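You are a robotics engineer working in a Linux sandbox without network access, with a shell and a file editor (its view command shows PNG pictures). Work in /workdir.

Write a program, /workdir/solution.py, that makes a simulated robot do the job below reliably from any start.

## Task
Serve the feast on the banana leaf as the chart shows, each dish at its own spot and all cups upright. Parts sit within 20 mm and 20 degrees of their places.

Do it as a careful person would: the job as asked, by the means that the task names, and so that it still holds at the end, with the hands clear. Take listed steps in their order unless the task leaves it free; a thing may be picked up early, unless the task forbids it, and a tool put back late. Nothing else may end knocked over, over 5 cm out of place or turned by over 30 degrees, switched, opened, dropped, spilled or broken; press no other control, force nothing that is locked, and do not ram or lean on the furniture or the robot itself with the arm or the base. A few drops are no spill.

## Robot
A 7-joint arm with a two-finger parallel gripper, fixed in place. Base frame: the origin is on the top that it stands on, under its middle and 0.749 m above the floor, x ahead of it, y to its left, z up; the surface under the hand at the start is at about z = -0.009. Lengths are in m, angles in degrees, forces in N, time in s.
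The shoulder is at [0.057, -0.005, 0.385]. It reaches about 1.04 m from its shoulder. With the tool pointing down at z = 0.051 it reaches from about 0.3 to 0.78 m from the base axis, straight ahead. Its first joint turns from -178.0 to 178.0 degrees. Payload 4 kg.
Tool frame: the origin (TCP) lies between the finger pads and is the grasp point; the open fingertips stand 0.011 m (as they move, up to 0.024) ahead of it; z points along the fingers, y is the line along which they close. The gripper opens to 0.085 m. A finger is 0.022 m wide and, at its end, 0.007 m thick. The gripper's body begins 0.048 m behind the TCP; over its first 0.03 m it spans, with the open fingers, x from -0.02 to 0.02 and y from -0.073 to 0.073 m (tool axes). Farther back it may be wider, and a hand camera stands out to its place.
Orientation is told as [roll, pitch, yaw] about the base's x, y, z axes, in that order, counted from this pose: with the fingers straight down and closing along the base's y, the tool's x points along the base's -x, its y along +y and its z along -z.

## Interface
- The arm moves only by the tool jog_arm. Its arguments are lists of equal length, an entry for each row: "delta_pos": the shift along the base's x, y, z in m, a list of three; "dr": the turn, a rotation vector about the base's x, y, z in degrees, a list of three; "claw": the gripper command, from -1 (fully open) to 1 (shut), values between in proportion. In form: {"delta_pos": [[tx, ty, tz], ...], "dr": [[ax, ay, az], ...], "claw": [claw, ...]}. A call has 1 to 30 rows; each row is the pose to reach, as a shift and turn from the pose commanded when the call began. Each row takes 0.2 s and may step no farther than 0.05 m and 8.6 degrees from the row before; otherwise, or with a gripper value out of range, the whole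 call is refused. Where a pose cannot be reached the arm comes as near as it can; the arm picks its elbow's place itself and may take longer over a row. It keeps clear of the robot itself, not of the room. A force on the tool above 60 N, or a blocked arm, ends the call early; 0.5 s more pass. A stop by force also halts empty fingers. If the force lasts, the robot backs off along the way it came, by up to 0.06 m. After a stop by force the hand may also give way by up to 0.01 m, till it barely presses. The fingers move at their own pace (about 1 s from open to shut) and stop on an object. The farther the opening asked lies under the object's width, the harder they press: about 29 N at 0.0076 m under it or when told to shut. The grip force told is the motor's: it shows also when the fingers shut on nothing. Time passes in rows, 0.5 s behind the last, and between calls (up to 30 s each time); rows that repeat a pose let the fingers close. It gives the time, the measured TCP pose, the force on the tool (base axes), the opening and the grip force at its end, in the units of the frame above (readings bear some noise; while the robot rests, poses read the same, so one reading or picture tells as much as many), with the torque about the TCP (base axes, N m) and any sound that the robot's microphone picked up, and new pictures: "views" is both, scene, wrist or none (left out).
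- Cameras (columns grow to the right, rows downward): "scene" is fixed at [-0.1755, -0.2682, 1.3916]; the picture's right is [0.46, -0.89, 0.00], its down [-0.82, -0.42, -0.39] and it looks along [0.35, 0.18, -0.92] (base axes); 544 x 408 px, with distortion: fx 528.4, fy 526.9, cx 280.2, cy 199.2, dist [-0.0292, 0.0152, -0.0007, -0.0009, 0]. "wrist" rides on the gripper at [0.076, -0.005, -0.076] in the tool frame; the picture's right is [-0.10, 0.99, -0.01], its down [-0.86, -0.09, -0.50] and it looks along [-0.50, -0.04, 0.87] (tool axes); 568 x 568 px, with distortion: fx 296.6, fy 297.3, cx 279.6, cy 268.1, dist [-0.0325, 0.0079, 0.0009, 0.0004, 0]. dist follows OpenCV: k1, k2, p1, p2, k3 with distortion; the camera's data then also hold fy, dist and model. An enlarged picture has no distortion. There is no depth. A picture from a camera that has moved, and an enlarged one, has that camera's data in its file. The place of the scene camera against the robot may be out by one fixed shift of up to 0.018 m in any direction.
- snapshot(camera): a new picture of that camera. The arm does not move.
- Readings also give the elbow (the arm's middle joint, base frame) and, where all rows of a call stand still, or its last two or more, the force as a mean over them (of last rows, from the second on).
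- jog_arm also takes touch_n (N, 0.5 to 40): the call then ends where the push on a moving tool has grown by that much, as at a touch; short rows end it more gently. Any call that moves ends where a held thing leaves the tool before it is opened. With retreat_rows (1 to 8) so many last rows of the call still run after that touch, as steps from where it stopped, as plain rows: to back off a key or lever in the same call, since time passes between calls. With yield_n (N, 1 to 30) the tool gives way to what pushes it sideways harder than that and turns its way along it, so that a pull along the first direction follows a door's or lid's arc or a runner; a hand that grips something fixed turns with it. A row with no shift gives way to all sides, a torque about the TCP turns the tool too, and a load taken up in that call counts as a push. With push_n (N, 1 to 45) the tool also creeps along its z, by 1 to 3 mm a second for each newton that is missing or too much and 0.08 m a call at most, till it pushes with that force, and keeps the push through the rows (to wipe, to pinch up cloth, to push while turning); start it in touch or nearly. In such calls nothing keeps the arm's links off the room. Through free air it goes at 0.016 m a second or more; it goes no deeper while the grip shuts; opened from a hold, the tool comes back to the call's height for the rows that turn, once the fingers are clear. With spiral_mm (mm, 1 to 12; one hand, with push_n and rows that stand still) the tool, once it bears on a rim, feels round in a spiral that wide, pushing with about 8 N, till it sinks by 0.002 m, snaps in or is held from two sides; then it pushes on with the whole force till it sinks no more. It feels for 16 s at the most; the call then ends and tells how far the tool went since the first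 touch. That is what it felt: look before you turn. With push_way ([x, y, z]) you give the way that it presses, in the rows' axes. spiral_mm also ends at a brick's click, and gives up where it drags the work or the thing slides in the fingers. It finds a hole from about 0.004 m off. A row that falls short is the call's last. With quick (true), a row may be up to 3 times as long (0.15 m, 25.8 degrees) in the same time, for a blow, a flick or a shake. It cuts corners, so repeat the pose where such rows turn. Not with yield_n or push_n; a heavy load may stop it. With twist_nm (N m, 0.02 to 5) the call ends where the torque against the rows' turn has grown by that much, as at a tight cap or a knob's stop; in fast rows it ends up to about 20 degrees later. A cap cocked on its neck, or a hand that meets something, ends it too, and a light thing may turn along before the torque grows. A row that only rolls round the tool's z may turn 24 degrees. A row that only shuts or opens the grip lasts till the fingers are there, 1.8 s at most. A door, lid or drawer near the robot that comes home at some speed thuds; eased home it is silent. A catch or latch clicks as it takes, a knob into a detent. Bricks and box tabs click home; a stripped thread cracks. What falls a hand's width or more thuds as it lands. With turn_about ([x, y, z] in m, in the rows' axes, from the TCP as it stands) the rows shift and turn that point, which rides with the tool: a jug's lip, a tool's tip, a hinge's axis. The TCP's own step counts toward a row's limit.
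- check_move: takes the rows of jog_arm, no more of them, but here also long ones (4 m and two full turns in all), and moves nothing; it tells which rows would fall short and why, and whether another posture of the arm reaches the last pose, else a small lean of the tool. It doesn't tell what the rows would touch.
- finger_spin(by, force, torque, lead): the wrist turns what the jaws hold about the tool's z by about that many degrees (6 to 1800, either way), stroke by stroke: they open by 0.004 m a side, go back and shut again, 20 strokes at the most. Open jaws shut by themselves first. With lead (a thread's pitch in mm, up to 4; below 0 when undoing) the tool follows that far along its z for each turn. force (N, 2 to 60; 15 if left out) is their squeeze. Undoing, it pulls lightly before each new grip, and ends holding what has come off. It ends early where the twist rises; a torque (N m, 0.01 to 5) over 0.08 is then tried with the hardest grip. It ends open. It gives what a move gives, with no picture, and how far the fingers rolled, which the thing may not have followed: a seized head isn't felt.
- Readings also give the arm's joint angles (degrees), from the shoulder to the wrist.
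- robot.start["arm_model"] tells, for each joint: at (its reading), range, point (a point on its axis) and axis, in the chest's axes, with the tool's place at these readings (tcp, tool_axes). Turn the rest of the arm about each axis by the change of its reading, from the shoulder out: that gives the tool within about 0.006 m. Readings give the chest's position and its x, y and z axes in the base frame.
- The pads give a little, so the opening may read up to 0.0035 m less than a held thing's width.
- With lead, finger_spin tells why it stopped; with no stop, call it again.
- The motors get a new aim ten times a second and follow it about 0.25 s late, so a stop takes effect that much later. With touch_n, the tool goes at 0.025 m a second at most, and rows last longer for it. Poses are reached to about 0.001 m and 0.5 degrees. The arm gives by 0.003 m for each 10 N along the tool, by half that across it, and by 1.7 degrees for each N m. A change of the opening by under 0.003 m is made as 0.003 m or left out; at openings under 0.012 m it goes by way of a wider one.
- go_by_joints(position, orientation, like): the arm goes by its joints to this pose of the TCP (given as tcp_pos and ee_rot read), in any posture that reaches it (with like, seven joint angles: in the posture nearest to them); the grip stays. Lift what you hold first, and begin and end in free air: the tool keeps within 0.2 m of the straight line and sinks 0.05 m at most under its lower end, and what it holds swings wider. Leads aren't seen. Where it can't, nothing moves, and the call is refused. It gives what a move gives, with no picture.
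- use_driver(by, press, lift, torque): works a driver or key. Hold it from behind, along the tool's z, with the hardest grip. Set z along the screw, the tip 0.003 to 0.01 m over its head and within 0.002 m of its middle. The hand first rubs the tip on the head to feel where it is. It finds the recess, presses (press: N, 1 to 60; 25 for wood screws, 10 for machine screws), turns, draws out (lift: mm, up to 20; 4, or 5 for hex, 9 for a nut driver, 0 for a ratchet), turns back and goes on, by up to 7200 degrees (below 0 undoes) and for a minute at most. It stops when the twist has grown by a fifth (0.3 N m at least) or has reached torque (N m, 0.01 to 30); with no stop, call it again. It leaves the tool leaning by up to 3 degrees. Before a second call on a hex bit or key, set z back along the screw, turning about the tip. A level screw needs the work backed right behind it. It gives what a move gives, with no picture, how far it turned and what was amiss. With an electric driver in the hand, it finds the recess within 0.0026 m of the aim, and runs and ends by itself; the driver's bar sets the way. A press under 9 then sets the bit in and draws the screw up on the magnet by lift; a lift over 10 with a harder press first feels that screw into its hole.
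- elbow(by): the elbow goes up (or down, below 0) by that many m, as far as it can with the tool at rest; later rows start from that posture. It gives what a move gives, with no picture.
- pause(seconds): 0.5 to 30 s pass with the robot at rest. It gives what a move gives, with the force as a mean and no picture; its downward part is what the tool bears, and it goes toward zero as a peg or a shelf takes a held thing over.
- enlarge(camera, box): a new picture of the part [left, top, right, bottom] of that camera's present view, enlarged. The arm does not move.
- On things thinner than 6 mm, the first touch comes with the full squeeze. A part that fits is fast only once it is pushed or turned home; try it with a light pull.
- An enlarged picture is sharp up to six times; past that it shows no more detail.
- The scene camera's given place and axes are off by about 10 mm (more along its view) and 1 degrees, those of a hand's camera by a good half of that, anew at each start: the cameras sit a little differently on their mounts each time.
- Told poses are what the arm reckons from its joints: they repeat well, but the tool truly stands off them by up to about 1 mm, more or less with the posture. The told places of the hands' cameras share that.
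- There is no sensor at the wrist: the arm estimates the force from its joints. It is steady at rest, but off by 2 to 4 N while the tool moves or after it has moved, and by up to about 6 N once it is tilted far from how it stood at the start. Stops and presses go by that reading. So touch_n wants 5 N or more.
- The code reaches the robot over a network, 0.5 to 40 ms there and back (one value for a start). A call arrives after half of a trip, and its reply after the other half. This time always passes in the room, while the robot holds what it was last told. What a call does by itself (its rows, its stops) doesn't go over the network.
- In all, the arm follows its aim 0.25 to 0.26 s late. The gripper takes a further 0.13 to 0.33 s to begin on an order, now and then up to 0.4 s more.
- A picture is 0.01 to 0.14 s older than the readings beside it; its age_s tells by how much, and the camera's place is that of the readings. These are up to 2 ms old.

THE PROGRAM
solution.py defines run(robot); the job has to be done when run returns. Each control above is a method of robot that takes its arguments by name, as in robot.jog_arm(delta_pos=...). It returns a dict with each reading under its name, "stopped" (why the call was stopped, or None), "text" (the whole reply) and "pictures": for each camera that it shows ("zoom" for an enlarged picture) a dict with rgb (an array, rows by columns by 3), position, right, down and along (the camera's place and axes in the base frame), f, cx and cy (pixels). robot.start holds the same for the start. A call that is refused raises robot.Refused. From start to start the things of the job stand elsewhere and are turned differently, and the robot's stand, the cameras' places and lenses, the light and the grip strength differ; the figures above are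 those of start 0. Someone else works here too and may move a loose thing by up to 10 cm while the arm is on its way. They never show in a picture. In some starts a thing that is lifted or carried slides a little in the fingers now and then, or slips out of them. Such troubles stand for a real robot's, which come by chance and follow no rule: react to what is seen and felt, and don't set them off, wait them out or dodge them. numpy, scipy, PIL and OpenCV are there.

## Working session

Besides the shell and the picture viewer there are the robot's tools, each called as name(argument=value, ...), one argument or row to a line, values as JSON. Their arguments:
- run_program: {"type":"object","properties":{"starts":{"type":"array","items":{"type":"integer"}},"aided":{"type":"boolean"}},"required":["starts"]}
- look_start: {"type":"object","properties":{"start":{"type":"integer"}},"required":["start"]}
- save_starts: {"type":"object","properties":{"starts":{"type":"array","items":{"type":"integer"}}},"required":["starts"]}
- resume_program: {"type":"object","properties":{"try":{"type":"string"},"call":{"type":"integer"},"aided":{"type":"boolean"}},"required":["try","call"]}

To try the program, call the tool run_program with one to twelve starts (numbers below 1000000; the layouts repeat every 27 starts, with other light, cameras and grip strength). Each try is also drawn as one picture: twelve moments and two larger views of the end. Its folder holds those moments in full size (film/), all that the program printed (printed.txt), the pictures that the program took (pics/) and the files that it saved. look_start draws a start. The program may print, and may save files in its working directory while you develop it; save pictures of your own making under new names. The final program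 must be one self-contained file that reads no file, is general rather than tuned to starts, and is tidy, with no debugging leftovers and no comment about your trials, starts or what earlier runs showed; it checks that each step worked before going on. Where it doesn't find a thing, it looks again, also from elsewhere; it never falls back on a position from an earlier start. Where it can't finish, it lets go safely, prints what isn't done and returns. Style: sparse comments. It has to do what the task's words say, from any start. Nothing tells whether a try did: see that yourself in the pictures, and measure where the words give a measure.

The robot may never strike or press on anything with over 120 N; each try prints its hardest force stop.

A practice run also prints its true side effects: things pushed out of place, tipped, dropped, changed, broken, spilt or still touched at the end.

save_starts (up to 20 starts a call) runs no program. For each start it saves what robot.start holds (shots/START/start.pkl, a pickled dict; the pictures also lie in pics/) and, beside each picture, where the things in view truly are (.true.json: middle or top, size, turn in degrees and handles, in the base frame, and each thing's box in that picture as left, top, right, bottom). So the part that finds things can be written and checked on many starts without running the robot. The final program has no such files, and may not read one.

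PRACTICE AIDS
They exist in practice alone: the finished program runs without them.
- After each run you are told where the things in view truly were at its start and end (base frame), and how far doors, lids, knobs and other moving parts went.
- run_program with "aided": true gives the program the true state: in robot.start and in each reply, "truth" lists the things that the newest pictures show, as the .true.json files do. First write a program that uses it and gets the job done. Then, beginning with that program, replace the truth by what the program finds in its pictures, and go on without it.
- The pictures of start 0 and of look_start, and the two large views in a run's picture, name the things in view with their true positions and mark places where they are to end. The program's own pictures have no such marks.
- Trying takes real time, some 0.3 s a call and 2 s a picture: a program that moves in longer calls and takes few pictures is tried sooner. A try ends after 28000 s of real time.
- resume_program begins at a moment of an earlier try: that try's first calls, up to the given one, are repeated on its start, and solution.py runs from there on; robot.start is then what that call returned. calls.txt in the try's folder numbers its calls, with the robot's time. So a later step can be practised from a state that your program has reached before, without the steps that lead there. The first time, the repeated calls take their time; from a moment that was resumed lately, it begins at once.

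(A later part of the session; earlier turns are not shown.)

```bash
cd /workdir && ls runs | tail -20 && wc -l src/* && cat tmp/x10.py
```

```text
030_start221
030_start222
030_start225
030_start226
030_start232
030_start240
031_start222
031_start223
031_start229
031_start240
032_start218
032_start222
032_start229
032_start230
032_start240
032_start241
033_start218
033_start222
033_start223
033_start230
   24 src/00_head.py
  183 src/10_geometry.py
  177 src/20_camera.py
  239 src/30_room.py
  487 src/40_dishes.py
  146 src/50_arm.py
  113 src/60_travel.py
  242 src/65_plan.py
  370 src/70_task.py
   44 src/99_dev.py
 2025 total


def run(robot):
    import pickle
    global LIMIT; LIMIT = 10 ** 5
    scout = Scout(Pilot(Arm(robot), Room())); arm, pilot = scout.arm, scout.pilot; waiter = Waiter(scout)
    scout.explore()
    rng = np.random.default_rng(int(robot.start['pictures']['wrist']['f'] * 1000)); out = []
    for n, dish in enumerate(scout.dishes):
        if dish.lost or dish.name not in ('rice',): continue
        st = Station(pilot, dish.shape, dish.frame, PICK_PLAY)
        route = set_out(pilot, st, st, waiter.bodies(dish))
        if route is None: continue
        scout.glance(dish)
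        if dish.lost: continue
        mend = dish.frame @ np.linalg.inv(st.frame)
        start, hover = mend @ st.tool[route.take], mend @ st.hover(route.take)
        rd = lambda: (round(1000 * (arm.opening - arm.asked), 1), arm.squeeze, bool(arm.reading['stopped']), arm.reading['ft_force'][2])
        top = shifted(start, 0.026 * Z)
        if arm.move(hover) and arm.move(top):
            for k in range(30):
                under = rng.uniform(2.2, min(5.2, 3.4 + k / 8)); short = rng.choice([0, 0.004])
                low = shifted(start, short * Z)
                arm.grip(dish.shape.width - under / 1000); R = [rd()]
                arm.move(low, 0.004, touch_n=14); R.append(rd()); left = 1000 * (pos(arm.tool) - pos(low))[2]
                arm.grip(arm.asked); R.append(rd())
                arm.follow(joined(line(start, shifted(start, 0.02 * Z), 0.012))); R.append(rd())
                arm.reading = robot.pause(seconds=1.0); R.append(rd())
                t = min(arm.reading['truth'], key=lambda t: norm(np.array(t['centre']) - pos(dish.frame)))
                out.append((n, under, R, 1000 * (t['centre'][2] - pos(dish.frame)[2]), t['tilt'], short, left))
                arm.move(low, 0.005, touch_n=7); arm.grip(st.opening); arm.move(top)
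        pickle.dump(out, open('x.pkl', 'wb'))
        arm.grip(st.opening); arm.move(hover)
    pilot.rise()
```

```bash
cd /workdir && cat src/00_head.py src/10_geometry.py src/20_camera.py
```

```text
"""Serve the banana leaf feast as its chart shows."""
from dataclasses import dataclass, field, replace
from functools import cached_property, reduce
from itertools import combinations, product

import cv2
import numpy as np
from scipy.optimize import least_squares, linear_sum_assignment
from scipy.spatial.transform import Rotation

X, Y, Z = np.eye(3)
PIVOT = np.array([0.06, 0.0, 0.0])  # foot of the arm's first axis
DOWN = np.diag([1.0, -1.0, -1.0])  # fingers down, camera toward +x
TOLD_ZERO = np.diag([-1.0, 1.0, -1.0])
FULL_OPEN = 0.085
HIGH = 0.38
TALLEST = 0.06  # no dish stands higher over the leaf
LEAF_LENGTH, LEAF_THICK, BOARD_THICK = 0.43, 0.002, 0.012


class Trouble(Exception):
    """A step did not work."""


# ---------------------------------------------------------------- geometry

def norm(v):
    return np.linalg.norm(v, axis=-1)


def unit(v):
    return v / np.maximum(norm(v), 1e-12)[..., None]


def dot(a, b):
    return np.sum(a * b, axis=-1)


def heading(angle):
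    return np.stack([np.cos(angle), np.sin(angle), np.zeros_like(angle)], -1)


def bearing(v):
    return np.arctan2(v[..., 1], v[..., 0])


def turn(vector):
    vector = np.array(vector, float)
    return Rotation.from_rotvec(vector.reshape(-1, 3)).as_matrix().reshape(vector.shape + (3,))


def turn_vector(matrix):
    flat = np.array(matrix).reshape(-1, 3, 3)
    return Rotation.from_matrix(flat).as_rotvec().reshape(matrix.shape[:-1])


def about(axis, angle):
    return turn(np.asarray(angle)[..., None] * axis)


def pose(place, axes=np.eye(3)):
    place = np.asarray(place)
    out = np.zeros(np.broadcast_shapes(place.shape[:-1], axes.shape[:-2]) + (4, 4))
    out[..., :3, :3], out[..., :3, 3], out[..., 3, 3] = axes, place, 1
    return out


def pos(frame):
    return frame[..., :3, 3]


def rot(frame):
    return frame[..., :3, :3]


def shifted(frame, by):
    return pose(pos(frame) + by, rot(frame))


def at_height(frame, z):
    return shifted(frame, (z - pos(frame)[..., 2])[..., None] * Z)


def backed(frame, by):
    return shifted(frame, -by * frame[..., :3, 2])


def apply(frame, points):
    return points @ rot(frame).swapaxes(-1, -2) + pos(frame)[..., None, :]


def gap_between(a, b):
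    return norm(pos(b) - pos(a)), norm(turn_vector(rot(b) @ rot(a).swapaxes(-1, -2)))


def fractions(distance, angle, step):
    count = int(max(np.max(distance) / step, np.max(angle) / np.radians(7.5))) + 1
    return np.arange(1, count + 1)[:, None] / count


def line(a, b, step=0.04):
    """Poses on the straight way from a to b; a and b may be stacks."""
    part = fractions(*gap_between(a, b), step)
    spin = turn_vector(rot(b) @ rot(a).swapaxes(-1, -2))[..., None, :]
    return pose(pos(a)[..., None, :] + part * (pos(b) - pos(a))[..., None, :],
                turn(part * spin) @ rot(a)[..., None, :, :])


def lean_to(way):
    """Rotation vector that takes straight down to the given way."""
    return unit(np.cross(-Z, way)) * np.arccos(np.clip(-way[..., 2:], -1, 1))


def to_polar(frame):
    """Bearing, radius and height about the first axis; lean (two numbers); wrist roll."""
    out = pos(frame) - PIVOT
    local = about(Z, -bearing(out)) @ rot(frame)
    lean = lean_to(local[..., 2])
    roll = bearing((turn(-lean) @ local)[..., 0])
    return np.stack([bearing(out), norm(out[..., :2]), out[..., 2],
                     lean[..., 0], lean[..., 1], roll], -1)


def from_polar(polar):
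    angle, radius, z, lean_x, lean_y, roll = np.moveaxis(np.asarray(polar, float), -1, 0)
    lean = turn(np.stack([lean_x, lean_y, 0 * z], -1))
    return pose(PIVOT + radius[..., None] * heading(angle) + z[..., None] * Z,
                about(Z, angle) @ lean @ about(Z, roll) @ DOWN)


def arc(a, b, step=0.04, tuck=0.0):
    """Poses on a swing round the base that never rolls the wrist through its end stop."""
    first, last = to_polar(a)[..., None, :], to_polar(b)[..., None, :]

    def along(part):
        polar = first + part * (last - first)
        polar[..., 1] += tuck * np.sin(np.pi * part[:, 0]) * (0.33 - polar[..., 1])
        return from_polar(polar)

    rough = along(np.linspace(0, 1, 9)[:, None])
    distance, angle = gap_between(rough[..., :-1, :, :], rough[..., 1:, :, :])
    return along(fractions(8 * distance, 8 * angle, step))


def joined(*legs):
    stack = np.broadcast_shapes(*(leg.shape[:-3] for leg in legs))
    return np.concatenate([np.broadcast_to(leg, stack + leg.shape[-3:]) for leg in legs], -3)


def outside(*excesses):
    """Signed distance to a box or cylinder, from the excess over each of its bounds."""
    return (np.sqrt(sum(np.maximum(excess, 0) ** 2 for excess in excesses))
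            + np.minimum(reduce(np.maximum, excesses), 0))


# ---------------------------------------------------------------- the robot's shape

def tip_ahead(opening):
    """How far the fingertips stand ahead of the TCP."""
    return np.sqrt(0.0575 ** 2 - (opening / 2 - 0.0057) ** 2) - 0.033


def hand_parts(opening):
    """The hand as tapered blocks, each given by its eight corners in tool axes."""
    pad, tip = opening / 2, tip_ahead(opening)
    finger = [(tip, -0.011, 0.011, pad, pad + 0.007),
              (tip - 0.006, -0.011, 0.011, pad, pad + 0.013),
              (tip - 0.037, -0.011, 0.011, pad, pad + 0.014),
              (tip - 0.044, -0.02, 0.02, pad, pad + 0.031),
              (-0.072, -0.02, 0.02, 0.35 * pad, 0.065 + 0.2 * pad),
              (-0.1, -0.02, 0.02, 0.0, 0.072)]
    other = [(z, x0, x1, -y0, -y1) for z, x0, x1, y0, y1 in finger]
    palm = [(-0.06, -0.03, 0.03, -0.02, 0.02), (-0.085, -0.038, 0.038, -0.04, 0.04)]
    plug = [(z, -0.057, -0.03, -0.022, 0.022) for z in (-0.08, -0.125)]
    camera = [(z, 0.06, 0.1, -0.02, 0.02) for z in (-0.068, -0.115)]
    collar = [(z, -0.04, 0.073, -0.048, 0.048) for z in (-0.13, -0.165)]
    return [np.array([(x, y, z) for z, x0, x1, y0, y1 in ends for x in (x0, x1) for y in (y0, y1)])
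            for part in (finger, other, palm, plug, camera, collar) for ends in zip(part, part[1:])]


def hand_points(opening, spacing):
    """Points on the hand's surface; the spacing grows with the distance from the tips."""
    points = []
    for corners in hand_parts(opening):
        block = corners.reshape(2, 2, 2, 3)
        step = spacing * (1 + 25 * (tip_ahead(opening) - corners[0, 2]))
        counts = [int(np.ceil(norm(np.diff(block, axis=k)).max() / step)) + 1 for k in range(3)]
        blend = [np.linspace([1, 0], [0, 1], count) for count in counts]
        shell = np.ones(counts, bool)
        shell[1:-1, 1:-1, 1:-1] = False
        points.append(np.einsum('ai,bj,ck,ijkn->abcn', *blend, block)[shell])
    return np.unique(np.vstack(points).round(4), axis=0)


def post_clearance(points):
    return norm(points[..., :2] - (-0.057, 0.17)) - 0.03


def body_clearance(points):
    """Distance to the robot's own plate, pedestal, column and camera post."""
    x, y, z = np.moveaxis(points, -1, 0)
    return np.min([outside(abs(x - 0.015) - 0.106, abs(y - 0.0425) - 0.173, abs(z - 0.085) - 0.017),
                   outside(np.hypot(x, y) - 0.105, z - 0.08),
                   outside(np.hypot(x - PIVOT[0], y) - 0.05, z - 0.44),
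                   post_clearance(points)], 0)


# ---------------------------------------------------------------- pictures

def lookup(image, pixels):
    flat = np.ascontiguousarray(pixels, np.float32).reshape(-1, 2)
    rows = np.pad(flat, ((0, 512 - len(flat) % 512), (0, 0))).reshape(-1, 512, 2)
    values = cv2.remap(image, rows, None, cv2.INTER_LINEAR, borderMode=cv2.BORDER_REPLICATE)
    return values.reshape((-1,) + image.shape[2:])[:len(flat)].reshape(pixels.shape[:-1] + image.shape[2:])


def disc(radius):
    return cv2.getStructuringElement(cv2.MORPH_ELLIPSE, (2 * radius + 1,) * 2)


def greenness(tone):
    return tone[..., 1] - np.maximum(tone[..., 0], tone[..., 2])


def is_green(tone):
    return greenness(tone) > 0.2


def told_tool(reading):
    return pose(reading['tcp_pos'], Rotation.from_euler('xyz', reading['ee_rot'], True).as_matrix() @ TOLD_ZERO)


def edge_field(tone):
    """Edge directions as vectors of twice their angle; sharp edges give about 1 at any contrast."""
    dx, dy = (cv2.Sobel(tone, cv2.CV_32F, *order, scale=1 / 8) for order in ((1, 0), (0, 1)))
    dx, dy = (d - 0.4 * d.mean(-1, keepdims=True) for d in (dx, dy))
    xx, yy, xy = dot(dx, dx), dot(dy, dy), dot(dx, dy)
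    level = 2 * cv2.GaussianBlur(xx + yy, (0, 0), 2.5) + 10 * np.median((xx + yy)[::4, ::4]) + 3e-4
    return np.stack([xx - yy, 2 * xy], -1) / level[..., None]


class View:
    """A picture of the hand's camera, with the place from which it was taken."""

    def __init__(self, reading, calibration):
        picture = reading['pictures']['wrist']
        self.rgb = picture['rgb']
        self.focal = np.array([picture['f'], picture.get('fy', picture['f'])])
        self.middle = np.array([picture['cx'], picture['cy']]) - 0.5
        self.lens = np.array(picture.get('dist', np.zeros(5)), float)
        axes = np.c_[picture['right'], picture['down'], picture['along']]
        self.told = pose(picture['position'], turn(turn_vector(axes)))
        self.angles = np.radians(reading['joint angles'])
        self.frame = calibration.cameras([self])[0]
        self.tool = calibration.error(self.angles) @ told_tool(reading)
        self.clear = np.pad(np.ones(np.subtract(self.rgb.shape[:2], 6), np.float32), 3)
        for corners in hand_parts(reading['gripper_width']):
            if corners[0, 2] > -0.065:
                self.cover(apply(self.tool, corners), 6 if calibration.values.any() else 18)

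    @cached_property
    def tone(self):
        """Logarithm of the colours, so that differences do not depend on the light."""
        return np.log(cv2.GaussianBlur(self.rgb.astype(np.float32), (0, 0), 0.6) + 12)

    @cached_property
    def edges(self):
        return edge_field(self.tone) * self.clear[..., None]

    @property
    def eye(self):
        return pos(self.frame)

    def cover(self, points, margin, wholly=True):
        hull = cv2.convexHull(self.project(points).round().astype(np.int32))
        cv2.polylines(self.clear, [hull], True, 0, 2 * margin)
        if wholly:
            cv2.fillConvexPoly(self.clear, hull, 0)

    def project(self, points):
        local = (points - self.eye) @ rot(self.frame)
        depth = np.maximum(local[..., 2], 0.05 * norm(local))
        x, y = local[..., 0] / depth, local[..., 1] / depth
        k1, k2, p1, p2, k3 = self.lens
        r2 = np.minimum(x * x + y * y, 3)
        gain = 1 + r2 * (k1 + r2 * (k2 + r2 * k3)) + 2 * p1 * y + 2 * p2 * x
        return np.stack([x * gain + p2 * r2, y * gain + p1 * r2], -1) * self.focal + self.middle

    def local_rays(self, pixels):
        bent = ((pixels - self.middle) / self.focal).reshape(-1, 1, 2)
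        flat = cv2.undistortPoints(bent, np.eye(3), self.lens)[:, 0]
        return unit(np.c_[flat, np.ones(len(flat))])

    def sees(self, points):
        return lookup(self.clear, self.project(points)) > 0.99

    def sample(self, points):
        """The tone at these points, and whether they are in sight."""
        pixels = self.project(points)
        return lookup(self.tone, pixels), lookup(self.clear, pixels) > 0.99

    @cached_property
    def features(self):
        """Rays and descriptors of key points, and whether each lies amid green."""
        sift = cv2.SIFT_create(900, contrastThreshold=0.02, enable_precise_upscale=True)
        keys, codes = sift.detectAndCompute(cv2.cvtColor(self.rgb, cv2.COLOR_RGB2GRAY),
                                            self.clear.astype(np.uint8))
        if len(keys) < 2:
            return None
        pixels = np.array([key.pt for key in keys])
        green = cv2.blur(is_green(self.tone).astype(np.float32), (61, 61))
        return self.local_rays(pixels), codes, lookup(green, pixels) > 0.25


class Matches:
    """Key points that were found again in a second view."""

    def __init__(self, views):
        rows = []
        usable = [(k, view.features) for k, view in enumerate(views) if view.features]
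        for (i, (rays_i, codes_i, green)), (j, (rays_j, codes_j, _)) in combinations(usable, 2):
            if norm(views[i].eye - views[j].eye) > 0.05:
                rows += [(i, j, green[a.queryIdx], *rays_i[a.queryIdx], *rays_j[a.trainIdx])
                         for a, b in cv2.BFMatcher().knnMatch(codes_i, codes_j, k=2)
                         if a.distance < 0.78 * b.distance]
        self.rows = np.reshape(rows, (-1, 9))
        self.rows = self.rows[abs(self.misses(np.array([view.frame for view in views]))) < 0.04]

    def rays(self, cameras):
        for side in range(2):
            frames = cameras[self.rows[:, side].astype(int)]
            yield pos(frames), dot(rot(frames), self.rows[:, None, 3 + 3 * side:6 + 3 * side])

    def misses(self, cameras):
        """The angles by which paired rays fail to meet."""
        (eye_a, a), (eye_b, b) = self.rays(cameras)
        base = eye_b - eye_a
        return dot(np.cross(a, b), base) / np.hypot(norm(np.cross(base, a)), norm(np.cross(base, b)))

    def green_points(self, cameras):
        """Where the rays of the key points that lie amid green meet."""
        (eye_a, a), (eye_b, b) = self.rays(cameras)
        normal = np.cross(a, b)
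        depth = dot(np.cross(eye_b - eye_a, b), normal) / np.maximum(dot(normal, normal), 1e-9)
        good = (abs(self.misses(cameras)) < 0.003) & (norm(normal) > 0.15) & (depth > 0.1) & (depth < 1.2)
        return (eye_a + a * depth[:, None])[good & (self.rows[:, 2] > 0)]


class Calibration:
    """Corrections to the camera's told seat on the hand and to the told joint angles."""

    SPREAD = np.repeat([0.007, 0.01, 0.0015], [3, 3, 7])

    def __init__(self, kinematics):
        self.kinematics = kinematics
        self.values = np.zeros(13)

    def error(self, angles):
        """What takes told poses of the hand to true ones, in these postures."""
        told, true = (self.kinematics.forward(angles.reshape(-1, 7) + by)[0] for by in (0, self.values[6:]))
        return (true @ np.linalg.inv(told)).reshape(angles.shape[:-1] + (4, 4))

    def cameras(self, views):
        return (self.error(np.array([view.angles for view in views])) @ np.array([view.told for view in views])
                @ pose(self.values[:3], turn(self.values[3:6])))

    def adjust(self, views):
        """Make the rays of the views meet; give the points amid green where they do."""
        def misfit(x, tolerance):
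            self.values = x * self.SPREAD
            misses = matches.misses(self.cameras(views)) / tolerance
            return np.r_[0.5 * np.sign(misses) * np.sqrt(np.log1p(misses ** 2)), x]

        matches = Matches(views)
        x = np.zeros(13)
        for tolerance in (0.008, 0.003, 0.0012):
            x = least_squares(misfit, x, args=(tolerance,), diff_step=1e-5, ftol=1e-5).x
        self.values = x * self.SPREAD
        cameras = self.cameras(views)
        for view, frame in zip(views, cameras):
            view.frame = frame
        return matches.green_points(cameras)
```

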